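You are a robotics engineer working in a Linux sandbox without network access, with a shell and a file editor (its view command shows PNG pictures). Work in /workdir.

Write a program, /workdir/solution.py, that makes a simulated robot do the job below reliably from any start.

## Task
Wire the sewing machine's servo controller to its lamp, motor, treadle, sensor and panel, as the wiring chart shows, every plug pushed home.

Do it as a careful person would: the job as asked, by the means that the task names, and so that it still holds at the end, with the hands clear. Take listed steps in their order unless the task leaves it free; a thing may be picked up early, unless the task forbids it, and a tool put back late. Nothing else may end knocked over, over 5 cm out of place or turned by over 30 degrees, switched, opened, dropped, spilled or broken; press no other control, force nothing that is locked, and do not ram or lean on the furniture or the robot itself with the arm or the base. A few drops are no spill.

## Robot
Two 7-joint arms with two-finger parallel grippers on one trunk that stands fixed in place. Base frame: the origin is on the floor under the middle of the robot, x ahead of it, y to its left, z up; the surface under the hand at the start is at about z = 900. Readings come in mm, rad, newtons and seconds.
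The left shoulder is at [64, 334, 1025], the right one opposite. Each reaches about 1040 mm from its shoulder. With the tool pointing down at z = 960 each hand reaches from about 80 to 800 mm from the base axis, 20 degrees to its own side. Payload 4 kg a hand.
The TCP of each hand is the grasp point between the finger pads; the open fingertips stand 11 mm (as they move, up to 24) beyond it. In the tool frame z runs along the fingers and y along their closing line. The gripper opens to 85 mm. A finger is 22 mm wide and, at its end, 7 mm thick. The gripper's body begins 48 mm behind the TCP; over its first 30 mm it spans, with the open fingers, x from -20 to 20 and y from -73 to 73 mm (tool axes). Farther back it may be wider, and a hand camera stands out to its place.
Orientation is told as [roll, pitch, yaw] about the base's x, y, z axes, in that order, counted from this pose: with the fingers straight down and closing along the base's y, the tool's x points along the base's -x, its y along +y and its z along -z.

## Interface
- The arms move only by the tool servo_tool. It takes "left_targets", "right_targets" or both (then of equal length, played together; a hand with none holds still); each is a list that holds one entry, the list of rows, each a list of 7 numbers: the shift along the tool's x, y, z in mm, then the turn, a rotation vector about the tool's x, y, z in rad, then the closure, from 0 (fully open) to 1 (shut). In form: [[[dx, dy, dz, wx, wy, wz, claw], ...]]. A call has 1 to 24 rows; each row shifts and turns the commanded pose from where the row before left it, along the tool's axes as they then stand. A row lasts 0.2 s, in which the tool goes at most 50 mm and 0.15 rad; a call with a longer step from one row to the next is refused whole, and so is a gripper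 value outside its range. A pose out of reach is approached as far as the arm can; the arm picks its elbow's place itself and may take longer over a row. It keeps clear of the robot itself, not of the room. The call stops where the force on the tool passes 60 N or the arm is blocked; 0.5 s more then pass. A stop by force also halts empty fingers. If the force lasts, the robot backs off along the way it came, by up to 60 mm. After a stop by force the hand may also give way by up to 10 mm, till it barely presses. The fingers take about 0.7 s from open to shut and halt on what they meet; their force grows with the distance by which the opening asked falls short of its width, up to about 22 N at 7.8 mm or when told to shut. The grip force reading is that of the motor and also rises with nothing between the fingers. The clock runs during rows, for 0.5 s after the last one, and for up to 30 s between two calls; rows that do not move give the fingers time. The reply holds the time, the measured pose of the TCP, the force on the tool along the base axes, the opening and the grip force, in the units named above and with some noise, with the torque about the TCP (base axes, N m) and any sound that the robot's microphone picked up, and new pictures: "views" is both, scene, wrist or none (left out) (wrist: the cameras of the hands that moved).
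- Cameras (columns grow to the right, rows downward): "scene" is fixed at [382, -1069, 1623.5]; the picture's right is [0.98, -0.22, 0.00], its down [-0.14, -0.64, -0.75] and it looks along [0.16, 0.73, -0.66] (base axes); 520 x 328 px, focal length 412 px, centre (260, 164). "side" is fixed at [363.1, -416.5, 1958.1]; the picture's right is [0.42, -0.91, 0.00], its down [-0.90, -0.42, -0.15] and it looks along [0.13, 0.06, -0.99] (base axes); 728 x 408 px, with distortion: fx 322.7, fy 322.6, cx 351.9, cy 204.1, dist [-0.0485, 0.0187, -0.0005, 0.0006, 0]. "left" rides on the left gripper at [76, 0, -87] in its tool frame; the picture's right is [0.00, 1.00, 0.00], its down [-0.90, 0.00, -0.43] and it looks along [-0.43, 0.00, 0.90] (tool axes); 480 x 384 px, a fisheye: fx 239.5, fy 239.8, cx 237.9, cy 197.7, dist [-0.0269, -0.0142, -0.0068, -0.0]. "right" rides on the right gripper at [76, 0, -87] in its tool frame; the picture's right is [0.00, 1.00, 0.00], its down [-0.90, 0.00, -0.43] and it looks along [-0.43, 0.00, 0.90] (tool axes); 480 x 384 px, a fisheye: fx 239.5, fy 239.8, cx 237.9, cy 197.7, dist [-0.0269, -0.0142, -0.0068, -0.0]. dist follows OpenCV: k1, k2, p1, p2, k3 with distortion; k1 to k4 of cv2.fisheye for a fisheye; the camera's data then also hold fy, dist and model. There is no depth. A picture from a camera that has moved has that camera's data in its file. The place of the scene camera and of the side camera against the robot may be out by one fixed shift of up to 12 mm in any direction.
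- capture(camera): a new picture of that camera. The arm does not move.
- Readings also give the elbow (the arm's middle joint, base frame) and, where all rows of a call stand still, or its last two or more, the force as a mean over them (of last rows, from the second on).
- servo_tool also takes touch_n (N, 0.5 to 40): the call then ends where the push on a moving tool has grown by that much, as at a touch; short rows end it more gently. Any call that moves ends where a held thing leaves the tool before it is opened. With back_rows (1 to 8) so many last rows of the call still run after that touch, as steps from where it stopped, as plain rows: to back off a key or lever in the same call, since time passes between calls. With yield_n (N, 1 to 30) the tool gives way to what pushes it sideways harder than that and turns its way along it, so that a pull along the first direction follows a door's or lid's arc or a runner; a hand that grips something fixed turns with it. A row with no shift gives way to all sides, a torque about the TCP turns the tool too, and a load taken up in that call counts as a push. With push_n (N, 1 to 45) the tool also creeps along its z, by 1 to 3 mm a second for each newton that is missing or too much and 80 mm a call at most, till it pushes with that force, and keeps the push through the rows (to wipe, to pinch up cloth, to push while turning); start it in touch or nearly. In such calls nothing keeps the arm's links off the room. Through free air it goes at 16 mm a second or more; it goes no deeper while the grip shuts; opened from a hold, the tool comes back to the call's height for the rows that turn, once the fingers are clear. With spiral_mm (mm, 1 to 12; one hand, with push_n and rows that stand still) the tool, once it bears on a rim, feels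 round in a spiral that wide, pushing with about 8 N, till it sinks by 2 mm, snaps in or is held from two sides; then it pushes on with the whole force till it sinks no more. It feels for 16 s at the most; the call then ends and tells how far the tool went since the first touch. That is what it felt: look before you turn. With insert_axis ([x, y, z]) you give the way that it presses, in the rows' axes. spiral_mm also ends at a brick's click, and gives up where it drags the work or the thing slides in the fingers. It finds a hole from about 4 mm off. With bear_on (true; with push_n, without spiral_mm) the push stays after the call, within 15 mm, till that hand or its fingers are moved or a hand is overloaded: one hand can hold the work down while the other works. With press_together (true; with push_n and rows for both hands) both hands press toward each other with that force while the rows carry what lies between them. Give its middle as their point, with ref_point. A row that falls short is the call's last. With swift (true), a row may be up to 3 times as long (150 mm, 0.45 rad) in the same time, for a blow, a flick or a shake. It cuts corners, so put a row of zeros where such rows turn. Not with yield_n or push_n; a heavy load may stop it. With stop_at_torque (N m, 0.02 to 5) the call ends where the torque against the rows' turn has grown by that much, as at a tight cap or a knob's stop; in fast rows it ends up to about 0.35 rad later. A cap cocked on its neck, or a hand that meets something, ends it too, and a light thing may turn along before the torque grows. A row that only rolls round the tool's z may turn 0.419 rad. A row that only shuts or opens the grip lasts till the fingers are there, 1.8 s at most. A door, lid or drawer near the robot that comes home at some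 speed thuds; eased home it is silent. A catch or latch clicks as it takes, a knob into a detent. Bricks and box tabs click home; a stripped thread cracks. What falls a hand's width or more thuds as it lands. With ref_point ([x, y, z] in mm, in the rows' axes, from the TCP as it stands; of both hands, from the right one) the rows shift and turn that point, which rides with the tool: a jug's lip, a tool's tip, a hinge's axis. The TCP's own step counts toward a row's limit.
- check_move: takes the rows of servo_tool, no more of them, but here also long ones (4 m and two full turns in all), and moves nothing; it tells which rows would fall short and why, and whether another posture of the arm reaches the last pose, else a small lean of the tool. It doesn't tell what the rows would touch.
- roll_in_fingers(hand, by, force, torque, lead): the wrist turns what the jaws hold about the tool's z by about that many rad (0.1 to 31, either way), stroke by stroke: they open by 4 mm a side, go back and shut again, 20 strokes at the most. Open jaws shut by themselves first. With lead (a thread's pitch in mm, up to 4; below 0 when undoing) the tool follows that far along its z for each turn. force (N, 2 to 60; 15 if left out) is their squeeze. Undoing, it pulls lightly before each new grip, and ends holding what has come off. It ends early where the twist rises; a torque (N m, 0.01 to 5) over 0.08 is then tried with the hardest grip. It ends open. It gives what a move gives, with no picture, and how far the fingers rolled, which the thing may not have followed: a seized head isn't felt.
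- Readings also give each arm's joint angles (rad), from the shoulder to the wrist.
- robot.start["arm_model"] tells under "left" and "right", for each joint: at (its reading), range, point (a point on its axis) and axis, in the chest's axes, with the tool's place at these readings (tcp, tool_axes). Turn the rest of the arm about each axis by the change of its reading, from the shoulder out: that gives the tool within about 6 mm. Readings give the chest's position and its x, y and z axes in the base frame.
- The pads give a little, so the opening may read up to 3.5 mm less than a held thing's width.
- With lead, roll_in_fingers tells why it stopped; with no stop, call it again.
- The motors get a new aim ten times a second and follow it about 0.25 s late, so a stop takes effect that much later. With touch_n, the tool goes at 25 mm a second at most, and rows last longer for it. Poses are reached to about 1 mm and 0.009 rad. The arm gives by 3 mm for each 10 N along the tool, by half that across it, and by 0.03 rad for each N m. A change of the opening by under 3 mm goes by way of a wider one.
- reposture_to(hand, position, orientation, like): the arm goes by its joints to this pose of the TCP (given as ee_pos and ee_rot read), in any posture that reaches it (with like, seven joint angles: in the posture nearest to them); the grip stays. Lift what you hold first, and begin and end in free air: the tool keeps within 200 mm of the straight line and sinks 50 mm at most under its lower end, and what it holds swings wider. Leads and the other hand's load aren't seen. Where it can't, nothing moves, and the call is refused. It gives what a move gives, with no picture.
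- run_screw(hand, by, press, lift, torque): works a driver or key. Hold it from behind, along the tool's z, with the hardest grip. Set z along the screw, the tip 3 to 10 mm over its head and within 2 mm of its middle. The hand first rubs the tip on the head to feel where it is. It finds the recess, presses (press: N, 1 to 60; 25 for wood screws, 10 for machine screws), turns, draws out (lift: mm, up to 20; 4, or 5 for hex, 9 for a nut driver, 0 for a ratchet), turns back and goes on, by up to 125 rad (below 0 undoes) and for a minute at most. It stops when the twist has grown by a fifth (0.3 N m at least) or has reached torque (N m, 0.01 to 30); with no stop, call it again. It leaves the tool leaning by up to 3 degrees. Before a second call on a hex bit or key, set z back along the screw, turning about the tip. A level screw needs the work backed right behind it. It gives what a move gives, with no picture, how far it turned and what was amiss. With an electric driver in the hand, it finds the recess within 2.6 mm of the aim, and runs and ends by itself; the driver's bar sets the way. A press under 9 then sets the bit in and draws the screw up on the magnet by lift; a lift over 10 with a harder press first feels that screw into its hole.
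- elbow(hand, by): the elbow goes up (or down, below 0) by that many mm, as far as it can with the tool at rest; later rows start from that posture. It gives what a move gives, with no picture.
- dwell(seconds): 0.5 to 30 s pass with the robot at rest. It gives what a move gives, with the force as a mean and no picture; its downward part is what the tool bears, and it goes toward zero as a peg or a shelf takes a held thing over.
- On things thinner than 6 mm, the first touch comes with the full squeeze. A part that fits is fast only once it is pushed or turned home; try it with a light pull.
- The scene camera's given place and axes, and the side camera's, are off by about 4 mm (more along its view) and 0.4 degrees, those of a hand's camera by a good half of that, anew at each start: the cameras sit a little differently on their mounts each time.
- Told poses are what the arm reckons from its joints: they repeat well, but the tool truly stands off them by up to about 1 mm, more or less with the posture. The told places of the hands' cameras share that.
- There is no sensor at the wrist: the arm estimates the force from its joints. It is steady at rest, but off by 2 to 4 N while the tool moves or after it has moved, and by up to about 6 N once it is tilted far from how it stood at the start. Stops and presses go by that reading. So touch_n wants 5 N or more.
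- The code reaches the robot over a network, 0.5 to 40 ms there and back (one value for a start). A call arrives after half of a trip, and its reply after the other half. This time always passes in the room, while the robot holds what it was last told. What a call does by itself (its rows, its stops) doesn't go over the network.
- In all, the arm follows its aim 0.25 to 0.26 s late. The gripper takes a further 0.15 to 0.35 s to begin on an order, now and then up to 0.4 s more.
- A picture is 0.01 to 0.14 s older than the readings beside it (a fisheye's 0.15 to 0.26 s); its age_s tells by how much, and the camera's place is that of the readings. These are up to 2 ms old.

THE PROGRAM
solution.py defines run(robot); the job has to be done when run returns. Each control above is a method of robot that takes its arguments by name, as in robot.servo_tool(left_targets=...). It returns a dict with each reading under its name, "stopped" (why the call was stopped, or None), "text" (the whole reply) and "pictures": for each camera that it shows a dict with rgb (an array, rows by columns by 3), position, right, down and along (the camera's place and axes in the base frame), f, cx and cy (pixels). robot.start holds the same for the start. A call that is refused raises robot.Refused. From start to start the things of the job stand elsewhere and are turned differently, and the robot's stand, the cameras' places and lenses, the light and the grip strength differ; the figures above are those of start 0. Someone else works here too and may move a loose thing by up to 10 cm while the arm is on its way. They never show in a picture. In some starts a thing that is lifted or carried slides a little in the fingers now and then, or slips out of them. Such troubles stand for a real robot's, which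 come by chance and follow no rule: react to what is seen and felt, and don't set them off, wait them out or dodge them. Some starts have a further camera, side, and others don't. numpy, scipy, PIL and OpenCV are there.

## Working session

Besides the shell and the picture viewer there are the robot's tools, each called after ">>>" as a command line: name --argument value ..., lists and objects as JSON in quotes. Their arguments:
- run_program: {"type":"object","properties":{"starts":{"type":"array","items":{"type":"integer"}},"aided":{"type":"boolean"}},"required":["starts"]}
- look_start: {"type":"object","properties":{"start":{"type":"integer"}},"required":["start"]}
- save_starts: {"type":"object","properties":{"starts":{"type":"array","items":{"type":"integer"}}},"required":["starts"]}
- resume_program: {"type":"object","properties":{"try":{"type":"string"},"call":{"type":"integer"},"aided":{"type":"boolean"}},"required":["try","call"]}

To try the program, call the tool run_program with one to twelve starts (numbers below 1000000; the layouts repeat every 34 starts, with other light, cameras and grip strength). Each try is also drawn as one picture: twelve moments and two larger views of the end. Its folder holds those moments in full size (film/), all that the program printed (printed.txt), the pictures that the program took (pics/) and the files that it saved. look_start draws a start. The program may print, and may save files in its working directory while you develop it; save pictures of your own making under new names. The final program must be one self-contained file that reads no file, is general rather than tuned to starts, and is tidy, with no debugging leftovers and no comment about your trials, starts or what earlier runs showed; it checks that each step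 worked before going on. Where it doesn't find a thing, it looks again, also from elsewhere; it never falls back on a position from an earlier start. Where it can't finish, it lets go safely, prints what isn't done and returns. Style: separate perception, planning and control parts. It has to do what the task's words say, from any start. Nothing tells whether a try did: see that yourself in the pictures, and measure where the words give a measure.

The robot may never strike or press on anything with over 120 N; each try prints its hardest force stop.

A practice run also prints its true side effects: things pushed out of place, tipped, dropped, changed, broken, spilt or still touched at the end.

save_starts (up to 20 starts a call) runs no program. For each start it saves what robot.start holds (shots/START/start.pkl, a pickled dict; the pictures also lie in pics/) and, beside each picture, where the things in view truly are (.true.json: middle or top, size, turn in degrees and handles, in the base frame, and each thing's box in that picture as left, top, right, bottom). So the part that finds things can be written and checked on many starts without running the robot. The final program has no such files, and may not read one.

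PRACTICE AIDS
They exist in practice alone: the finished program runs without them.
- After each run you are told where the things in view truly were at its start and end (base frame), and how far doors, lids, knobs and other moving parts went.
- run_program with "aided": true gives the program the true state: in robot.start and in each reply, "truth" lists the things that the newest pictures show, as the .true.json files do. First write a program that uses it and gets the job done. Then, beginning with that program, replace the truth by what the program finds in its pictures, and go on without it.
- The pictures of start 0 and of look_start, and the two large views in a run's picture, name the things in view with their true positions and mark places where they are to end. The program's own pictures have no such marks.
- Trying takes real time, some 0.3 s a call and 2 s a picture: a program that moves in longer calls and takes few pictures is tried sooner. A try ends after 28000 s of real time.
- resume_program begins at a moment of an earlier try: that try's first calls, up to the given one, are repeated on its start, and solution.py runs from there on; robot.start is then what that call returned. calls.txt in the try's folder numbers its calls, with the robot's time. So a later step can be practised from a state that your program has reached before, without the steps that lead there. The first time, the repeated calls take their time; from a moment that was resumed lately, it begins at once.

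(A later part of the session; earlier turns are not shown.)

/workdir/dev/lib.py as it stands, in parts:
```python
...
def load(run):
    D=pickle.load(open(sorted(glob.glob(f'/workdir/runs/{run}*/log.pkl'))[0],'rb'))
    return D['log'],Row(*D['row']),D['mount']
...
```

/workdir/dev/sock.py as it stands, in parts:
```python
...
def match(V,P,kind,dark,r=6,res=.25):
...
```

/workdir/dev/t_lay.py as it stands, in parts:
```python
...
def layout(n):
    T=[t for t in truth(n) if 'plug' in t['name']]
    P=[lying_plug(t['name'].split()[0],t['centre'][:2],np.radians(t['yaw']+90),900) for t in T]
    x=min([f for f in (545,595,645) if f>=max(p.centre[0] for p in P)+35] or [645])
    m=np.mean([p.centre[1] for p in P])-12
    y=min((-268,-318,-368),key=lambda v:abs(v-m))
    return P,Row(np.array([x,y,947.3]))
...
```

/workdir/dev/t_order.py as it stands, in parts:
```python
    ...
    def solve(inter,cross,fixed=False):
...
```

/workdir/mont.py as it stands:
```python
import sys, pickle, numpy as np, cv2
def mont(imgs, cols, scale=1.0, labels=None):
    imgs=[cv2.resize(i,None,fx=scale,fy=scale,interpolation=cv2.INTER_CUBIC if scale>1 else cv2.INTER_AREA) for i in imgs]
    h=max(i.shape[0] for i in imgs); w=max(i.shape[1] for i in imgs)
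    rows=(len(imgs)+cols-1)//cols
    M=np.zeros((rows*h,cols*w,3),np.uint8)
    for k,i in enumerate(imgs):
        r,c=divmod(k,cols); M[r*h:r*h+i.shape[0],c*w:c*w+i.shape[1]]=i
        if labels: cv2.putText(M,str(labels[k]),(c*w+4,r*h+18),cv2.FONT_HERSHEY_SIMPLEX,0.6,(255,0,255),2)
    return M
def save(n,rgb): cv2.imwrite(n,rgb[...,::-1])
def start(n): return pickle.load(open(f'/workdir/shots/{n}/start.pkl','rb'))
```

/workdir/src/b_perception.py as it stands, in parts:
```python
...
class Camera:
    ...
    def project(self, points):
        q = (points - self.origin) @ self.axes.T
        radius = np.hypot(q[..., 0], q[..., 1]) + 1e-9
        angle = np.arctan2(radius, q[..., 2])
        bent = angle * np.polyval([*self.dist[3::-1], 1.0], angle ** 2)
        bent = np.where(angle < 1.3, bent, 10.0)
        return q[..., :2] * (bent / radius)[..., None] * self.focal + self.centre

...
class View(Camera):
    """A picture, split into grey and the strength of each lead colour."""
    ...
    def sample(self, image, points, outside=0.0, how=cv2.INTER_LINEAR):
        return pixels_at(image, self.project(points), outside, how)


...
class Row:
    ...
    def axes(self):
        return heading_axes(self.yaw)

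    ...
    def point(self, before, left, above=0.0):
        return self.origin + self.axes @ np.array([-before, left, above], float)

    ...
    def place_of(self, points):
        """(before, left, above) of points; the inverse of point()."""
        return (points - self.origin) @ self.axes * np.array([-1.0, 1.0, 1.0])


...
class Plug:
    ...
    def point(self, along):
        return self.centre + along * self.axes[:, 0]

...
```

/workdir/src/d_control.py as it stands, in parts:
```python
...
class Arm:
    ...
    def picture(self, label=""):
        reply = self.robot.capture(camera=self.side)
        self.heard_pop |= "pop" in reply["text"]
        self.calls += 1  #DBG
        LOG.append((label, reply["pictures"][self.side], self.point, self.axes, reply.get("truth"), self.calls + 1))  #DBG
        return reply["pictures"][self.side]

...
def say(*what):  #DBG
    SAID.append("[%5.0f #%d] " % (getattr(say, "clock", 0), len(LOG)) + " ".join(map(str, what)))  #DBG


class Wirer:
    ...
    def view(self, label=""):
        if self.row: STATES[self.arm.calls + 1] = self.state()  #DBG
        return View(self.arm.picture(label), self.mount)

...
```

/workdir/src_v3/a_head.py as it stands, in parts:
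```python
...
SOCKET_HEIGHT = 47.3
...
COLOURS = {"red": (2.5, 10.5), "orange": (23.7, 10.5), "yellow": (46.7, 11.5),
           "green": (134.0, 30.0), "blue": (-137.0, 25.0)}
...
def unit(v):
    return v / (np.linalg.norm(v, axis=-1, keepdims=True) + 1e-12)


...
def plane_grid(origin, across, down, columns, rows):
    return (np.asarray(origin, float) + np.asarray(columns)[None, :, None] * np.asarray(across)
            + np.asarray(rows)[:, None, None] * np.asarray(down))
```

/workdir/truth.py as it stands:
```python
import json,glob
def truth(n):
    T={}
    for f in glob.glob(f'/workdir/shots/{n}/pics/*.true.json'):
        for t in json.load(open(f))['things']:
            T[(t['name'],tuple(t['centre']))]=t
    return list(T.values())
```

>>> run_program --starts '[2,5,40,42,44,45,49,51,52,53,55,57]'

```text
start 2: the program ran to its end; ended at 1554 s after 1245 calls; force stops 1, the hardest at 60 N; side effects: none; picture: runs/015_start2/film.png
truly, at the start (base frame, mm): yellow lead middle [409.0, -220.0, 903.0]; yellow plug middle [492.0, -128.0, 908.0], turned -56.0 degrees; yellow plug middle [525.0, -176.0, 908.0], turned -59.0 degrees; red lead middle [483.0, -38.0, 903.0]; red plug middle [576.0, 45.0, 908.0], turned -62.0 degrees; red plug middle [603.0, -8.0, 908.0], turned -62.0 degrees; green lead middle [395.0, -399.0, 903.0]; green plug middle [510.0, -346.0, 908.0], turned -79.0 degrees; green plug middle [521.0, -404.0, 908.0], turned -79.0 degrees; orange lead middle [449.0, -596.0, 903.0]; orange plug middle [543.0, -510.0, 908.0], turned -61.0 degrees; orange plug middle [572.0, -563.0, 908.0], turned -61.0 degrees; blue lead middle [478.0, -229.0, 904.0]; blue plug middle [599.0, -201.0, 908.0], turned -90.0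 degrees; blue plug middle [599.0, -261.0, 908.0], turned -90.0 degrees; cone of thread middle [100.0, -620.0, 908.0], turned -90.0 degrees
truly, at the end (base frame, mm): yellow lead middle [524.0, -93.0, 926.0]; yellow plug middle [627.0, 31.0, 948.0], turned -87.0 degrees; yellow plug middle [627.0, -178.0, 949.0], turned -90.0 degrees; red lead middle [527.0, -141.0, 921.0]; red plug middle [627.0, -77.0, 948.0], turned -90.0 degrees; red plug middle [627.0, -222.0, 948.0], turned -91.0 degrees; green lead middle [527.0, -359.0, 916.0]; green plug middle [629.0, -268.0, 948.0], turned -90.0 degrees; green plug middle [629.0, -442.0, 948.0], turned -91.0 degrees; orange lead middle [501.0, -444.0, 918.0]; orange plug middle [536.0, -320.0, 913.0], turned -79.0 degrees; orange plug middle [629.0, -523.0, 948.0], turned -89.0 degrees; blue lead middle [517.0, -478.0, 915.0]; blue plug middle [546.0, -449.0, 911.0], turned -136.0 degrees; blue plug middle [627.0, -608.0, 948.0], turned -91.0 degrees
the right arm: stopped in row 5 (right hand): the force on the tool changed by as much as was asked; the commanded pose now lies on the row's line, as far along as the tool got
the right arm: stopped in row 6 (right hand): the force on the tool changed by as much as was asked; the commanded pose now lies on the row's line, as far along as the tool got
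the right arm: stopped in row 3 (right hand): the force on the tool changed by as much as was asked; the commanded pose now lies on the row's line, as far along as the tool got
Not wired: port 4, port 5.

start 5: the program ran to its end; ended at 792 s after 665 calls; force stops 0; side effects: none; picture: runs/015_start5/film.png
truly, at the start (base frame, mm): yellow lead middle [329.0, -100.0, 903.0]; yellow plug middle [452.0, -84.0, 908.0], turned -97.0 degrees; yellow plug middle [446.0, -143.0, 908.0], turned -97.0 degrees; red lead middle [351.0, 9.0, 903.0]; red plug middle [475.0, 24.0, 908.0], turned -97.0 degrees; red plug middle [467.0, -36.0, 908.0], turned -97.0 degrees; green lead middle [310.0, -340.0, 903.0]; green plug middle [436.0, -345.0, 908.0], turned -106.0 degrees; green plug middle [420.0, -403.0, 908.0], turned -106.0 degrees; orange lead middle [329.0, -561.0, 903.0]; orange plug middle [423.0, -476.0, 908.0], turned -62.0 degrees; orange plug middle [452.0, -529.0, 908.0], turned -62.0 degrees; blue lead middle [352.0, -258.0, 903.0]; blue plug middle [471.0, -220.0, 908.0], turned -86.0 degrees; blue plug middle [474.0, -280.0, 908.0], turned -86.0 degrees
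truly, at the end (base frame, mm): yellow lead middle [420.0, -73.0, 925.0]; yellow plug middle [528.0, 32.0, 948.0], turned -90.0 degrees; yellow plug middle [528.0, -178.0, 948.0], turned -90.0 degrees; red lead middle [414.0, -155.0, 925.0]; red plug middle [527.0, -77.0, 949.0], turned -90.0 degrees; red plug middle [527.0, -223.0, 948.0], turned -90.0 degrees; green lead middle [417.0, -352.0, 923.0]; green plug middle [529.0, -267.0, 948.0], turned -92.0 degrees; green plug middle [529.0, -443.0, 949.0], turned -91.0 degrees; orange lead middle [420.0, -419.0, 924.0]; orange plug middle [530.0, -313.0, 948.0], turned -90.0 degrees; orange plug middle [530.0, -522.0, 948.0], turned -90.0 degrees; blue lead middle [427.0, -486.0, 927.0]; blue plug middle [527.0, -357.0, 948.0], turned -91.0 degrees; blue plug middle [527.0, -608.0, 948.0], turned -90.0 degrees
All plugs are home.

start 40: the program ran to its end; ended at 493 s after 406 calls; force stops 0; side effects: none; picture: runs/015_start40/film.png
truly, at the start (base frame, mm): yellow lead middle [406.0, -127.0, 903.0]; yellow plug middle [530.0, -118.0, 908.0], turned -100.0 degrees; yellow plug middle [520.0, -177.0, 908.0], turned -100.0 degrees; red lead middle [300.0, -50.0, 903.0]; red plug middle [408.0, 11.0, 908.0], turned -74.0 degrees; red plug middle [425.0, -46.0, 908.0], turned -74.0 degrees; green lead middle [374.0, -362.0, 904.0]; green plug middle [501.0, -353.0, 908.0], turned -95.0 degrees; green plug middle [488.0, -411.0, 908.0], turned -104.0 degrees; orange lead middle [341.0, -487.0, 903.0]; orange plug middle [468.0, -483.0, 908.0], turned -102.0 degrees; orange plug middle [456.0, -541.0, 908.0], turned -102.0 degrees; blue lead middle [336.0, -294.0, 903.0]; blue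 plug middle [448.0, -237.0, 908.0], turned -76.0 degrees; blue plug middle [457.0, -288.0, 908.0], turned -75.0 degrees; cone of thread middle [50.0, -620.0, 908.0], turned -90.0 degrees
truly, at the end (base frame, mm): yellow lead middle [470.0, -74.0, 927.0]; yellow plug middle [577.0, 32.0, 949.0], turned -90.0 degrees; yellow plug middle [578.0, -178.0, 948.0], turned -90.0 degrees; red lead middle [463.0, -150.0, 924.0]; red plug middle [577.0, -78.0, 948.0], turned -90.0 degrees; red plug middle [577.0, -222.0, 948.0], turned -90.0 degrees; green lead middle [466.0, -356.0, 924.0]; green plug middle [579.0, -268.0, 948.0], turned -90.0 degrees; green plug middle [579.0, -443.0, 948.0], turned -90.0 degrees; orange lead middle [470.0, -417.0, 925.0]; orange plug middle [580.0, -313.0, 948.0], turned -90.0 degrees; orange plug middle [580.0, -523.0, 948.0], turned -90.0 degrees; blue lead middle [476.0, -482.0, 927.0]; blue plug middle [577.0, -358.0, 948.0], turned -90.0 degrees; blue plug middle [577.0, -607.0, 948.0], turned -91.0 degrees
All plugs are home.

start 42: the program ran to its end; ended at 1237 s after 1024 calls; force stops 0; side effects: none; picture: runs/015_start42/film.png
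truly, at the start (base frame, mm): yellow lead middle [344.0, -252.0, 904.0]; yellow plug middle [441.0, -175.0, 908.0], turned -67.0 degrees; yellow plug middle [465.0, -222.0, 908.0], turned -64.0 degrees; red lead middle [286.0, -79.0, 903.0]; red plug middle [405.0, -42.0, 908.0], turned -87.0 degrees; red plug middle [408.0, -102.0, 908.0], turned -87.0 degrees; green lead middle [334.0, -433.0, 903.0]; green plug middle [460.0, -437.0, 908.0], turned -105.0 degrees; green plug middle [445.0, -495.0, 908.0], turned -105.0 degrees; orange lead middle [376.0, -585.0, 903.0]; orange plug middle [503.0, -578.0, 908.0], turned -101.0 degrees; orange plug middle [491.0, -637.0, 908.0], turned -101.0 degrees; blue lead middle [346.0, -294.0, 904.0]; blue plug middle [477.0, -299.0, 908.0], turned -99.0 degrees; blue plug middle [449.0, -345.0, 908.0], turned -102.0 degrees
truly, at the end (base frame, mm): yellow lead middle [539.0, -164.0, 941.0]; yellow plug middle [575.0, -227.0, 947.0], turned -92.0 degrees; yellow plug middle [578.0, -18.0, 948.0], turned -89.0 degrees; red lead middle [464.0, -183.0, 920.0]; red plug middle [577.0, -127.0, 948.0], turned -90.0 degrees; red plug middle [575.0, -268.0, 945.0], turned -103.0 degrees; green lead middle [467.0, -402.0, 923.0]; green plug middle [579.0, -317.0, 948.0], turned -91.0 degrees; green plug middle [579.0, -492.0, 948.0], turned -91.0 degrees; orange lead middle [472.0, -462.0, 924.0]; orange plug middle [580.0, -363.0, 948.0], turned -90.0 degrees; orange plug middle [580.0, -572.0, 948.0], turned -91.0 degrees; blue lead middle [532.0, -463.0, 948.0]; blue plug middle [552.0, -257.0, 924.0], turned 66.0 degrees; blue plug middle [577.0, -655.0, 948.0], turned -96.0 degrees
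Not wired: port 5.

start 44: the program ran to its end; ended at 586 s after 499 calls; force stops 0; side effects: none; picture: runs/015_start44/film.png
truly, at the start (base frame, mm): yellow lead middle [335.0, -233.0, 903.0]; yellow plug middle [458.0, -215.0, 908.0], turned -96.0 degrees; yellow plug middle [453.0, -274.0, 908.0], turned -96.0 degrees; red lead middle [390.0, -18.0, 903.0]; red plug middle [512.0, -40.0, 908.0], turned -114.0 degrees; red plug middle [487.0, -95.0, 908.0], turned -114.0 degrees; green lead middle [390.0, -539.0, 903.0]; green plug middle [488.0, -460.0, 908.0], turned -64.0 degrees; green plug middle [514.0, -514.0, 908.0], turned -64.0 degrees; orange lead middle [383.0, -625.0, 903.0]; orange plug middle [503.0, -584.0, 908.0], turned -85.0 degrees; orange plug middle [509.0, -644.0, 908.0], turned -85.0 degrees; blue lead middle [423.0, -349.0, 903.0]; blue plug middle [547.0, -336.0, 908.0], turned -98.0 degrees; blue plug middle [538.0, -396.0, 908.0], turned -98.0 degrees
truly, at the end (base frame, mm): yellow lead middle [470.0, -176.0, 924.0]; yellow plug middle [578.0, -68.0, 948.0], turned -88.0 degrees; yellow plug middle [577.0, -278.0, 948.0], turned -90.0 degrees; red lead middle [463.0, -250.0, 926.0]; red plug middle [577.0, -177.0, 949.0], turned -90.0 degrees; red plug middle [577.0, -322.0, 948.0], turned -91.0 degrees; green lead middle [466.0, -456.0, 924.0]; green plug middle [579.0, -368.0, 949.0], turned -90.0 degrees; green plug middle [579.0, -543.0, 948.0], turned -90.0 degrees; orange lead middle [477.0, -526.0, 925.0]; orange plug middle [580.0, -413.0, 948.0], turned -89.0 degrees; orange plug middle [579.0, -623.0, 948.0], turned -90.0 degrees; blue lead middle [476.0, -577.0, 927.0]; blue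 plug middle [577.0, -458.0, 948.0], turned -90.0 degrees; blue plug middle [577.0, -707.0, 948.0], turned -91.0 degrees
All plugs are home.

start 45: the program ran to its end; ended at 504 s after 417 calls; force stops 0; side effects: none; picture: runs/015_start45/film.png
truly, at the start (base frame, mm): yellow lead middle [344.0, -173.0, 903.0]; yellow plug middle [468.0, -173.0, 908.0], turned -104.0 degrees; yellow plug middle [454.0, -231.0, 908.0], turned -104.0 degrees; red lead middle [397.0, -15.0, 903.0]; red plug middle [521.0, -12.0, 908.0], turned -103.0 degrees; red plug middle [508.0, -71.0, 908.0], turned -103.0 degrees; green lead middle [385.0, -379.0, 903.0]; green plug middle [500.0, -430.0, 908.0], turned -128.0 degrees; green plug middle [463.0, -478.0, 908.0], turned -128.0 degrees; orange lead middle [369.0, -556.0, 903.0]; orange plug middle [495.0, -541.0, 908.0], turned -97.0 degrees; orange plug middle [487.0, -601.0, 908.0], turned -97.0 degrees; blue lead middle [407.0, -276.0, 903.0]; blue plug middle [532.0, -273.0, 908.0], turned -102.0 degrees; blue plug middle [519.0, -331.0, 908.0], turned -102.0 degrees
truly, at the end (base frame, mm): yellow lead middle [470.0, -124.0, 928.0]; yellow plug middle [577.0, -17.0, 949.0], turned -90.0 degrees; yellow plug middle [577.0, -227.0, 948.0], turned -90.0 degrees; red lead middle [463.0, -199.0, 925.0]; red plug middle [577.0, -127.0, 948.0], turned -90.0 degrees; red plug middle [577.0, -272.0, 948.0], turned -91.0 degrees; green lead middle [466.0, -402.0, 924.0]; green plug middle [579.0, -317.0, 948.0], turned -92.0 degrees; green plug middle [579.0, -492.0, 948.0], turned -91.0 degrees; orange lead middle [470.0, -471.0, 925.0]; orange plug middle [580.0, -363.0, 948.0], turned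 -89.0 degrees; orange plug middle [580.0, -572.0, 948.0], turned -90.0 degrees; blue lead middle [476.0, -530.0, 928.0]; blue plug middle [577.0, -408.0, 949.0], turned -90.0 degrees; blue plug middle [577.0, -657.0, 949.0], turned -92.0 degrees
All plugs are home.

start 49: the program ran to its end; ended at 1547 s after 1221 calls; force stops 1, the hardest at 64 N; side effects: none; picture: runs/015_start49/film.png
truly, at the start (base frame, mm): yellow lead middle [422.0, -170.0, 905.0]; yellow plug middle [540.0, -134.0, 908.0], turned -87.0 degrees; yellow plug middle [543.0, -194.0, 908.0], turned -87.0 degrees; red lead middle [300.0, -108.0, 903.0]; red plug middle [423.0, -86.0, 908.0], turned -94.0 degrees; red plug middle [418.0, -146.0, 908.0], turned -94.0 degrees; green lead middle [334.0, -342.0, 904.0]; green plug middle [459.0, -374.0, 908.0], turned -113.0 degrees; green plug middle [428.0, -421.0, 908.0], turned -119.0 degrees; orange lead middle [414.0, -633.0, 903.0]; orange plug middle [525.0, -572.0, 908.0], turned -75.0 degrees; orange plug middle [541.0, -630.0, 908.0], turned -75.0 degrees; blue lead middle [413.0, -335.0, 904.0]; blue plug middle [513.0, -251.0, 908.0], turned -64.0 degrees; blue plug middle [529.0, -311.0, 908.0], turned -60.0 degrees; cone of thread middle [50.0, -620.0, 908.0], turned -90.0 degrees
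truly, at the end (base frame, mm): yellow lead middle [470.0, -69.0, 930.0]; yellow plug middle [578.0, 33.0, 949.0], turned -90.0 degrees; yellow plug middle [578.0, -178.0, 948.0], turned -90.0 degrees; red lead middle [463.0, -148.0, 924.0]; red plug middle [577.0, -77.0, 948.0], turned -90.0 degrees; red plug middle [577.0, -222.0, 948.0], turned -91.0 degrees; green lead middle [511.0, -392.0, 943.0]; green plug middle [579.0, -268.0, 948.0], turned -88.0 degrees; green plug middle [579.0, -442.0, 948.0], turned 89.0 degrees; orange lead middle [468.0, -471.0, 935.0]; orange plug middle [578.0, -313.0, 948.0], turned -89.0 degrees; orange plug middle [329.0, -616.0, 909.0], turned -80.0 degrees; blue lead middle [483.0, -517.0, 922.0]; blue plug middle [575.0, -364.0, 947.0], turned -73.0 degrees; blue plug middle [427.0, -672.0, 909.0], turned -149.0 degrees
the right arm: stopped in row 4 (right hand): the force on the tool changed by as much as was asked; the commanded pose now lies on the row's line, as far along as the tool got
the right arm: stopped in row 5 (right hand): the force on the tool changed by as much as was asked; the commanded pose now lies on the row's line, as far along as the tool got
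Not wired: panel.

start 51: the program ran to its end; ended at 493 s after 408 calls; force stops 0; side effects: none; picture: runs/015_start51/film.png
truly, at the start (base frame, mm): yellow lead middle [263.0, -221.0, 903.0]; yellow plug middle [383.0, -187.0, 908.0], turned -88.0 degrees; yellow plug middle [385.0, -247.0, 908.0], turned -88.0 degrees; red lead middle [362.0, -105.0, 903.0]; red plug middle [481.0, -68.0, 908.0], turned -87.0 degrees; red plug middle [484.0, -128.0, 908.0], turned -87.0 degrees; green lead middle [337.0, -414.0, 903.0]; green plug middle [463.0, -430.0, 908.0], turned -111.0 degrees; green plug middle [441.0, -486.0, 908.0], turned -111.0 degrees; orange lead middle [301.0, -587.0, 903.0]; orange plug middle [426.0, -571.0, 908.0], turned -96.0 degrees; orange plug middle [420.0, -631.0, 908.0], turned -96.0 degrees; blue lead middle [353.0, -288.0, 903.0]; blue plug middle [476.0, -254.0, 908.0], turned -96.0 degrees; blue plug middle [471.0, -314.0, 908.0], turned -96.0 degrees
truly, at the end (base frame, mm): yellow lead middle [420.0, -124.0, 927.0]; yellow plug middle [528.0, -18.0, 948.0], turned -90.0 degrees; yellow plug middle [527.0, -228.0, 948.0], turned -90.0 degrees; red lead middle [413.0, -199.0, 925.0]; red plug middle [527.0, -127.0, 948.0], turned -90.0 degrees; red plug middle [527.0, -272.0, 948.0], turned -91.0 degrees; green lead middle [415.0, -409.0, 925.0]; green plug middle [529.0, -318.0, 948.0], turned -90.0 degrees; green plug middle [529.0, -493.0, 948.0], turned -91.0 degrees; orange lead middle [418.0, -466.0, 931.0]; orange plug middle [530.0, -363.0, 948.0], turned -90.0 degrees; orange plug middle [530.0, -572.0, 948.0], turned -90.0 degrees; blue lead middle [428.0, -537.0, 925.0]; blue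 plug middle [527.0, -408.0, 948.0], turned -90.0 degrees; blue plug middle [527.0, -658.0, 948.0], turned -91.0 degrees
All plugs are home.

start 52: the program ran to its end; ended at 634 s after 516 calls; force stops 0; side effects: none; picture: runs/015_start52/film.png
truly, at the start (base frame, mm): yellow lead middle [399.0, -95.0, 903.0]; yellow plug middle [524.0, -88.0, 908.0], turned -101.0 degrees; yellow plug middle [513.0, -146.0, 908.0], turned -101.0 degrees; red lead middle [432.0, 45.0, 903.0]; red plug middle [556.0, 56.0, 908.0], turned -99.0 degrees; red plug middle [546.0, -3.0, 908.0], turned -99.0 degrees; green lead middle [431.0, -353.0, 903.0]; green plug middle [557.0, -357.0, 908.0], turned -106.0 degrees; green plug middle [541.0, -415.0, 908.0], turned -106.0 degrees; orange lead middle [437.0, -532.0, 903.0]; orange plug middle [563.0, -550.0, 908.0], turned -112.0 degrees; orange plug middle [540.0, -606.0, 908.0], turned -112.0 degrees; blue lead middle [469.0, -269.0, 903.0]; blue plug middle [585.0, -223.0, 908.0], turned -82.0 degrees; blue plug middle [593.0, -282.0, 908.0], turned -82.0 degrees
truly, at the end (base frame, mm): yellow lead middle [522.0, -86.0, 926.0]; yellow plug middle [628.0, 32.0, 948.0], turned -89.0 degrees; yellow plug middle [628.0, -177.0, 948.0], turned -90.0 degrees; red lead middle [517.0, -131.0, 928.0]; red plug middle [627.0, -77.0, 949.0], turned -90.0 degrees; red plug middle [627.0, -223.0, 948.0], turned -91.0 degrees; green lead middle [516.0, -355.0, 922.0]; green plug middle [629.0, -268.0, 948.0], turned -90.0 degrees; green plug middle [629.0, -442.0, 948.0], turned -91.0 degrees; orange lead middle [520.0, -420.0, 924.0]; orange plug middle [630.0, -313.0, 948.0], turned -90.0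 degrees; orange plug middle [630.0, -523.0, 948.0], turned -90.0 degrees; blue lead middle [528.0, -485.0, 925.0]; blue plug middle [627.0, -358.0, 948.0], turned -90.0 degrees; blue plug middle [627.0, -607.0, 948.0], turned -91.0 degrees
All plugs are home.

start 53: the program ran to its end; ended at 939 s after 820 calls; force stops 0; side effects: none; picture: runs/015_start53/film.png
truly, at the start (base frame, mm): yellow lead middle [288.0, -131.0, 903.0]; yellow plug middle [413.0, -128.0, 908.0], turned -103.0 degrees; yellow plug middle [400.0, -186.0, 908.0], turned -103.0 degrees; red lead middle [269.0, -31.0, 903.0]; red plug middle [386.0, 12.0, 908.0], turned -84.0 degrees; red plug middle [393.0, -48.0, 908.0], turned -84.0 degrees; green lead middle [362.0, -378.0, 903.0]; green plug middle [488.0, -362.0, 908.0], turned -97.0 degrees; green plug middle [481.0, -422.0, 908.0], turned -97.0 degrees; orange lead middle [300.0, -601.0, 903.0]; orange plug middle [403.0, -528.0, 908.0], turned -68.0 degrees; orange plug middle [425.0, -584.0, 908.0], turned -68.0 degrees; blue lead middle [361.0, -223.0, 903.0]; blue plug middle [485.0, -217.0, 908.0], turned -100.0 degrees; blue plug middle [473.0, -276.0, 908.0], turned -102.0 degrees
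truly, at the end (base frame, mm): yellow lead middle [420.0, -73.0, 927.0]; yellow plug middle [527.0, 32.0, 948.0], turned -89.0 degrees; yellow plug middle [527.0, -178.0, 948.0], turned -90.0 degrees; red lead middle [413.0, -151.0, 925.0]; red plug middle [527.0, -77.0, 949.0], turned -90.0 degrees; red plug middle [527.0, -222.0, 948.0], turned -90.0 degrees; green lead middle [432.0, -379.0, 928.0]; green plug middle [529.0, -268.0, 948.0], turned -90.0 degrees; green plug middle [529.0, -443.0, 949.0], turned -90.0 degrees; orange lead middle [423.0, -426.0, 924.0]; orange plug middle [530.0, -313.0, 948.0], turned -89.0 degrees; orange plug middle [530.0, -523.0, 948.0], turned -90.0 degrees; blue lead middle [433.0, -466.0, 924.0]; blue plug middle [527.0, -357.0, 948.0], turned -91.0 degrees; blue plug middle [527.0, -608.0, 948.0], turned -90.0 degrees
All plugs are home.

start 55: the program ran to its end; ended at 778 s after 640 calls; force stops 0; side effects: none; picture: runs/015_start55/film.png
truly, at the start (base frame, mm): yellow lead middle [476.0, -217.0, 910.0]; yellow plug middle [553.0, -120.0, 908.0], turned -55.0 degrees; yellow plug middle [588.0, -169.0, 908.0], turned -55.0 degrees; red lead middle [472.0, -4.0, 903.0]; red plug middle [592.0, 27.0, 908.0], turned -90.0 degrees; red plug middle [592.0, -33.0, 908.0], turned -90.0 degrees; green lead middle [376.0, -339.0, 903.0]; green plug middle [501.0, -358.0, 908.0], turned -113.0 degrees; green plug middle [478.0, -414.0, 908.0], turned -113.0 degrees; orange lead middle [428.0, -536.0, 903.0]; orange plug middle [555.0, -542.0, 908.0], turned -107.0 degrees; orange plug middle [537.0, -600.0, 908.0], turned -107.0 degrees; blue lead middle [390.0, -182.0, 903.0]; blue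 plug middle [514.0, -201.0, 908.0], turned -112.0 degrees; blue plug middle [491.0, -256.0, 908.0], turned -112.0 degrees; blue team shorts middle [463.0, 391.0, 765.0], its own corners (two of the hem, then the upper outer ends) [[467.0, 374.0, 745.0], [459.0, 450.0, 745.0], [456.0, 412.0, 754.0], [505.0, 459.0, 745.0]], the middle of its top edge [480.0, 516.0, 749.0], 34% lying open
truly, at the end (base frame, mm): yellow lead middle [508.0, -321.0, 929.0]; yellow plug middle [345.0, -430.0, 908.0], turned 110.0 degrees; yellow plug middle [628.0, -178.0, 948.0], turned -90.0 degrees; red lead middle [513.0, -150.0, 926.0]; red plug middle [627.0, -77.0, 949.0], turned -90.0 degrees; red plug middle [627.0, -222.0, 948.0], turned -90.0 degrees; green lead middle [516.0, -361.0, 923.0]; green plug middle [629.0, -268.0, 948.0], turned -89.0 degrees; green plug middle [629.0, -443.0, 948.0], turned -90.0 degrees; orange lead middle [520.0, -417.0, 924.0]; orange plug middle [630.0, -313.0, 948.0], turned -90.0 degrees; orange plug middle [630.0, -522.0, 948.0], turned -90.0 degrees; blue lead middle [526.0, -481.0, 927.0]; blue plug middle [627.0, -358.0, 948.0], turned -89.0 degrees; blue plug middle [627.0, -607.0, 948.0], turned -91.0 degrees
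Not wired: lamp.

start 57: the program ran to its end; ended at 1391 s after 1095 calls; force stops 0; side effects: none; picture: runs/015_start57/film.png
truly, at the start (base frame, mm): yellow lead middle [352.0, -90.0, 904.0]; yellow plug middle [474.0, -115.0, 908.0], turned -114.0 degrees; yellow plug middle [449.0, -169.0, 908.0], turned -115.0 degrees; red lead middle [377.0, -43.0, 904.0]; red plug middle [489.0, 4.0, 908.0], turned -82.0 degrees; red plug middle [503.0, -55.0, 908.0], turned -86.0 degrees; green lead middle [406.0, -451.0, 903.0]; green plug middle [511.0, -381.0, 908.0], turned -70.0 degrees; green plug middle [532.0, -437.0, 908.0], turned -70.0 degrees; orange lead middle [319.0, -494.0, 904.0]; orange plug middle [446.0, -496.0, 908.0], turned -104.0 degrees; orange plug middle [431.0, -554.0, 908.0], turned -104.0 degrees; blue lead middle [418.0, -266.0, 903.0]; blue plug middle [526.0, -203.0, 908.0], turned -74.0 degrees; blue plug middle [543.0, -261.0, 908.0], turned -74.0 degrees; cone of thread middle [50.0, -620.0, 908.0], turned -90.0 degrees
truly, at the end (base frame, mm): yellow lead middle [507.0, -108.0, 938.0]; yellow plug middle [577.0, 31.0, 948.0], turned -87.0 degrees; yellow plug middle [577.0, -177.0, 947.0], turned -90.0 degrees; red lead middle [468.0, -168.0, 919.0]; red plug middle [577.0, -77.0, 947.0], turned -90.0 degrees; red plug middle [452.0, -249.0, 909.0], turned 136.0 degrees; green lead middle [482.0, -374.0, 924.0]; green plug middle [579.0, -267.0, 948.0], turned -92.0 degrees; green plug middle [579.0, -443.0, 948.0], turned -90.0 degrees; orange lead middle [473.0, -425.0, 924.0]; orange plug middle [580.0, -313.0, 948.0], turned -89.0 degrees; orange plug middle [580.0, -522.0, 948.0], turned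 -90.0 degrees; blue lead middle [485.0, -462.0, 924.0]; blue plug middle [577.0, -357.0, 948.0], turned -91.0 degrees; blue plug middle [577.0, -607.0, 948.0], turned -91.0 degrees
the right arm: stopped in row 2 (right hand): the force on the tool changed by as much as was asked; the commanded pose now lies on the row's line, as far along as the tool got
the right arm: stopped in row 12 (right hand): the force on the tool changed by as much as was asked; the commanded pose now lies on the row's line, as far along as the tool got
Not wired: port 2.
```

```bash
cd /workdir; cat > dev/brief.py <<'E'
import sys,re
def brief(run,limit):
    out=[]
    for l in open(f'/workdir/runs/{run}/say.txt'):
        m=re.match(r'\[ *(\d+) #(\d+)\] +(.*)',l)
        if not m: continue
        n,t=m[2],m[3]
        if t.startswith('JOB'):
            w=t.split(); s=w[3] if w[2]=='port' else 'D'; out.append(f'| #{n} {w[1][0]}{s}')
        elif t.startswith('TUG'): out.append('TUG')
        elif t.startswith('TROUBLE'):
            k=[v for a,v in (('dragged',''),('put_down','putstop'),('force on the tool changed','touch'),('slid','slid'),('slipped','SLIPPED'),('not where','gone'),('missed','missed'),('sides alone','width'),('caught','caught'),('no room','noroom'),('come out',''),('its edge','EDGE'),('not go into','NOGO'),('no loose','nosight'),('practice','DROP'),('refused','REFUSED'),('not reach','NOREACH')) if a in t]
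            out.append((k[0] if k else t[8:60])+(f'@{n}' if k and k[0] in('touch','slid','SLIPPED','caught') else ''))
        elif 'NOSNAP' in t: out.append('nosnap')
        elif t.startswith('UNSEATED'): out.append(f'OUT({t[9:].replace("port ","")})@{n}')
        elif 'heard' in t: out.append(t.split('heard: ')[1].strip())
    s=' '.join(o for o in out if o); print('==',run,s[:limit])
for r in sys.argv[2:]: brief(r,int(sys.argv[1]))
E
python dev/brief.py 700 015_start{2,5,42,44,49,52,53,55,57}; grep -h "moved" runs/015_start{40,45,51,44,52}/say.txt | sed -E 's/.*moved (port [0-9]|[a-z]+) //' | tr -d '[]' | awk '{for(i=1;i<=4;i++){s[i]+=$i;q[i]+=$i*$i; if(NR==1||$i<mn[i])mn[i]=$i; if(NR==1||$i>mx[i])mx[i]=$i}} END{for(i=1;i<=4;i++) printf "%d mean %.2f sd %.2f min %.2f max %.2f\n",i,s[i]/NR,sqrt(q[i]/NR-(s[i]/NR)^2),mn[i],mx[i]}'
```

```text
== 015_start2 | #12 gD | #19 g3 | #26 o4 | #33 oD | #40 bD | #48 b5 | #56 r2 | #63 rD | #70 yD | #79 y1 missed | #84 y1 missed | #89 y1 touch@92 | #93 y1 TUG missed | #98 y1 touch@101 pop OUT(3)@105 pop slid@106 OUT(motor)@109 pop slid@110 OUT(lamp)@112 pop slid@113 OUT(lamp)@115 OUT(motor)@116 OUT(3)@118 OUT(5)@120 | #124 g3 | #131 rD | #138 yD | #145 b5 | #152 y1 touch@155 | #158 y1 TUG missed | #166 y1 TUG touch@169 | #173 y1 TUG missed | #181 y1 TUG pop putstop OUT(3)@190 OUT(4)@191 pop slid@192 OUT(4)@197 | #202 g3 | #209 o4 missed | #214 o4 touch@217 pop, pop OUT(5)@222 OUT(panel)@225 | #229 bD touch@232 | #233 b5 EDGE | #237 o4 noroom | #241 o4 touch@244 | #245 bD | #253 b5 width | #258 b5 missed |
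== 015_start5 | #12 gD | #19 g3 | #26 oD | #33 o4 | #40 bD | #48 b5 slid@53 | #55 b5 | #62 y1 | #69 r2 | #76 rD | #83 yD OUT(motor)@92 pop slid@93 OUT(motor)@96 OUT(treadle)@102 pop slid@103 OUT(treadle)@111 OUT(panel)@113 pop slid@114 OUT(panel)@123 | #126 gD | #133 bD | #140 rD
== 015_start42 | #12 gD | #19 g3 | #26 o4 | #33 oD | #40 bD | #48 b5 | #56 r2 | #63 rD | #70 yD | #77 y1 pop, pop OUT(5)@91 OUT(treadle)@92 pop slid@93 OUT(treadle)@101 OUT(panel)@103 | #104 gD | #111 b5 width | #116 bD NOREACH | #123 bD | #131 b5 touch@134 | #135 b5 gone | #139 b5 gone | #143 b5 gone | #147 b5 gone | #151 b5 gone | #155 b5 gone | #159 b5 gone | #163 b5 missed | #168 b5 gone | #174 b5 gone | #178 b5 gone | #183 b5 gone | #189 b5 gone | #193 b5 gone | #199 b5 TUG touch@202 | #203 b5 missed nosight nosight
== 015_start44 | #12 gD | #19 oD | #26 bD | #33 b5 | #40 g3 | #48 o4 | #55 y1 | #62 yD | #69 r2 | #77 rD OUT(sensor)@93 pop slid@94 OUT(sensor)@104 | #108 oD
== 015_start49 | #12 gD | #19 g3 slid@25 | #27 o4 | #34 oD | #41 bD touch@44 | #47 bD | #55 b5 | #62 g3 TUG | #68 rD | #75 yD | #82 y1 | #89 r2 touch@93 | #95 r2 | #102 g3 OUT(1)@112 pop slid@113 OUT(motor)@116 pop slid@117 OUT(lamp)@119 pop slid@120 OUT(lamp)@122 OUT(motor)@123 OUT(1)@124 OUT(treadle)@129 pop slid@130 OUT(treadle)@136 OUT(panel)@138 pop slid@139 OUT(panel)@146 | #149 gD EDGE | #154 rD | #161 gD EDGE | #166 bD EDGE | #170 gD EDGE pop, thud | #175 bD EDGE NOREACH | #181 y1 | #188 yD | #195 gD | #202 bD TUG | #207 bD EDGE | #211 bD touch@215 putstop | #217 bD gone | #221 bD EDGE | #226 bD EDGE | #231 bD EDGE | #235 bD touch@238 putstop | #240 bD TUG | #245 bD EDGE | #249 bD EDGE | #253 bD ED
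== 015_start52 | #12 gD | #19 g3 | #26 o4 | #33 oD | #40 bD | #48 b5 slid@53 | #55 b5 | #63 y1 | #70 yD | #77 r2 | #85 rD OUT(3)@97 pop slid@98 OUT(3)@104 | #110 g3
== 015_start53 | #12 gD | #19 g3 | #26 o4 | #33 oD | #41 bD | #49 b5 | #57 y1 | #64 r2 NOREACH | #66 r2 | #73 rD | #80 yD OUT(sensor)@96 pop slid@97 OUT(1)@101 pop slid@102 OUT(1)@106 OUT(3)@108 pop slid@109 OUT(3)@114 OUT(treadle)@117 pop slid@118 OUT(treadle)@125 OUT(sensor)@126 | #130 y1 | #137 oD | #145 gD | #152 g3 OUT(motor)@160 pop slid@161 OUT(motor)@164 | #173 rD
== 015_start55 | #12 gD | #19 g3 | #26 o4 | #33 oD | #40 bD | #48 b5 | #56 r2 | #63 rD | #70 yD touch@73 | #77 y1 nosight nosight nosight nosight
== 015_start57 | #12 gD | #19 g3 | #26 o4 | #33 oD | #40 bD | #48 b5 | #56 y1 | #63 r2 | #70 rD | #77 yD TUG | #83 yD touch@86 | #87 yD TUG | #93 yD TUG | #98 yD OUT(1)@107 pop slid@108 pop putstop OUT(1)@112 OUT(2)@113 OUT(3)@114 pop slid@115 OUT(3)@119 | #125 y1 | #132 g3 touch@135 | #136 g3 width | #142 r2 EDGE | #147 r2 EDGE | #151 r2 the right arm: stopped in row 7 (right hand): the ar | #156 g3 slid@160 putstop | #162 g3 noroom | #166 g3 | #173 r2 TUG | #178 r2 EDGE | #183 r2 missed | #188 r2 touch@191 | #192 r2 TUG missed | #197 r2 missed | #202 r2 missed | #207 r2 missed | #212 r2 TUG touch@215 | #216 r2 EDGE | #221 r2 missed | #226 r2 missed | #231 r2 TUG missed | #236 r2 missed | #241 r2 TUG | #2
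1 mean -0.19 sd 0.49 min -1.90 max 1.60
2 mean 0.05 sd 0.46 min -1.00 max 1.50
3 mean -0.00 sd 0.06 min -0.10 max 0.10
4 mean -0.10 sd 0.55 min -1.80 max 1.40
```

```bash
cd /workdir && export PYTHONPATH=/workdir/dev:$PYTHONPATH; cat > dev/top.py <<'E'
from lib import *
def top(view,row,lefts=(380,-400),befores=(-10,330),step=1.0,z=2):
    P=plane_grid(row.point(0,0,z-SOCKET_HEIGHT),row.axes[:,1],-row.axes[:,0],np.arange(lefts[0],lefts[1],-step),np.arange(*befores,step))
    uv=view.project(P).astype(np.float32)
    return cv2.remap(view.picture['rgb'],uv,None,cv2.INTER_CUBIC)
if __name__=='__main__':
    ims=[];lab=[]
    for a in sys.argv[4:]:
        run,idx=a.split(':'); L,row,mount=load(run)
        for i in idx.split(','):
            ims.append(top(View(L[int(i)-1][1],mount),row,tuple(map(int,sys.argv[1].split(','))),step=float(sys.argv[2]))); lab.append(f'{run[9:]} {i}')
    save('/workdir/v/a.png',mont(ims,int(sys.argv[3]),1.0,lab))
E
python dev/top.py 280,-180 1.0 3 015_start2:7 015_start42:7 015_start55:7 015_start57:7 015_start49:7 015_start40:7
```

```text
(no output)
```

View /workdir/v/a.png

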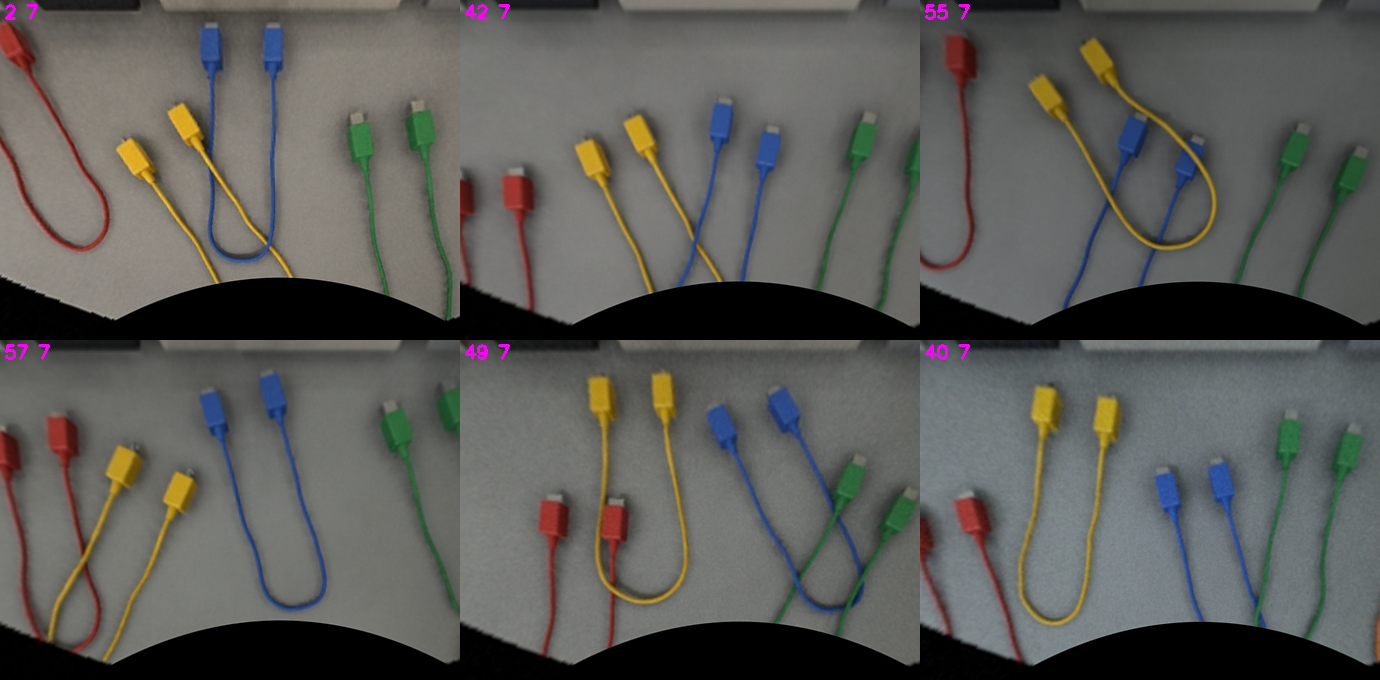

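```bash
cd /workdir && export PYTHONPATH=/workdir/dev:$PYTHONPATH; cat dev/t_lay.py | head -20; ls shots | tr '\n' ' '; python - <<'E'
from lib import *
from t_lay import layout
def U(a,b):
    t=[a.point(15),a.point(-29)]; m=(a.centre+b.centre)/2; f=unit(a.axes[:,0]+b.axes[:,0]); r=(a.centre-b.centre)/2
    c=m-f*(29+153); arc=[c+r*math.cos(x)-f*30*math.sin(x) for x in np.linspace(0,math.pi,12)]
    return np.array(t+arc+[b.point(-29),b.point(15)])[:,:2]
def cross(P,Q):
    n=0
    for a,b in zip(P,P[1:]):
        for c,d in zip(Q,Q[1:]):
            M=np.array([b-a,c-d]).T
            if abs(np.linalg.det(M))>1e-9:
                s,t=np.linalg.solve(M,c-a); n+= 0<=s<1 and 0<=t<1
    return n
for n in range(34):
    P,row=layout(n); C={c:U(*[p for p in P if p.colour==c]) for c in COLOURS}
    print(n,[f'{a[0]}{b[0]}{cross(C[a],C[b])}' for a,b in itertools.combinations(COLOURS,2) if cross(C[a],C[b])],end='; ')
E
```

```text
from lib import *
def layout(n):
    T=[t for t in truth(n) if 'plug' in t['name']]
    P=[lying_plug(t['name'].split()[0],t['centre'][:2],np.radians(t['yaw']+90),900) for t in T]
    x=min([f for f in (545,595,645) if f>=max(p.centre[0] for p in P)+35] or [645])
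    m=np.mean([p.centre[1] for p in P])-12
    y=min((-268,-318,-368),key=lambda v:abs(v-m))
    return P,Row(np.array([x,y,947.3]))
if __name__=='__main__':
  for n in range(34):
    P,row=layout(n)
    P.sort(key=lambda p:-p.centre[1])
    print(n,int(row.origin[0]),int(row.origin[1]),' '.join('%s%d,%d/%d'%(p.colour[0],*row.place_of(p.centre)[[1,0]],np.degrees(p.heading)) for p in P))
0 1 10 11 12 13 14 15 16 17 18 19 2 20 21 22 23 24 25 26 27 28 29 3 30 31 32 33 34 35 4 5 6 7 8 9 0 ['gb2']; 1 ['ry1', 'og3']; 2 ['yb2']; 3 []; 4 ['yb2']; 5 []; 6 ['gb2']; 7 []; 8 ['yb2']; 9 []; 10 []; 11 []; 12 []; 13 ['og1', 'ob1', 'gb2']; 14 ['ry2']; 15 ['ry1', 'gb4']; 16 ['yb2']; 17 ['yb1']; 18 []; 19 []; 20 ['gb2']; 21 ['yb3']; 22 []; 23 ['ry2', 'og2']; 24 ['yb2']; 25 ['og2']; 26 []; 27 []; 28 ['og2', 'yb4']; 29 []; 30 ['og2']; 31 []; 32 []; 33 ['og1']; 
```

```bash
cd /workdir && export PYTHONPATH=/workdir/dev:$PYTHONPATH; cat > dev/t_cross0.py <<'E'
from top import *
from t_lay import layout
ims=[];lab=[]
for n,pair in [(0,'gb'),(1,'ry'),(1,'og'),(4,'yb'),(6,'gb'),(8,'yb'),(13,'gb'),(14,'ry'),(15,'gb'),(16,'yb'),(17,'yb'),(20,'gb'),(23,'ry'),(23,'og'),(24,'yb'),(25,'og'),(28,'yb'),(28,'og'),(30,'og'),(33,'og'),(21,'yb')]:
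    P,row=layout(n); S=pickle.load(open(f'/workdir/shots/{n}/start.pkl','rb'))
    c=np.mean([p.point(-90) for p in P if p.colour[0] in pair],axis=0); b,l,_=row.place_of(c)
    best=None
    for cam in ('left','right'):
        V=View(S['pictures'][cam],np.zeros(6)); im=top(V,row,(l+110,l-110),(b-130,b+140),step=1.15)
        q=V.sample(V.coloured,plane_grid(c,[0,1,0],[1,0,0],np.arange(-110,110,2),np.arange(-130,130,2))).mean()/np.linalg.norm(V.origin-c)**2
        if best is None or q>best[0]: best=(q,im)
    ims.append(cv2.resize(best[1],(190,234))); lab.append(f'{n} {pair}')
save('/workdir/v/a.png',mont(ims,7,1.0,lab))
E
python dev/t_cross0.py
```

```text
(no output)
```

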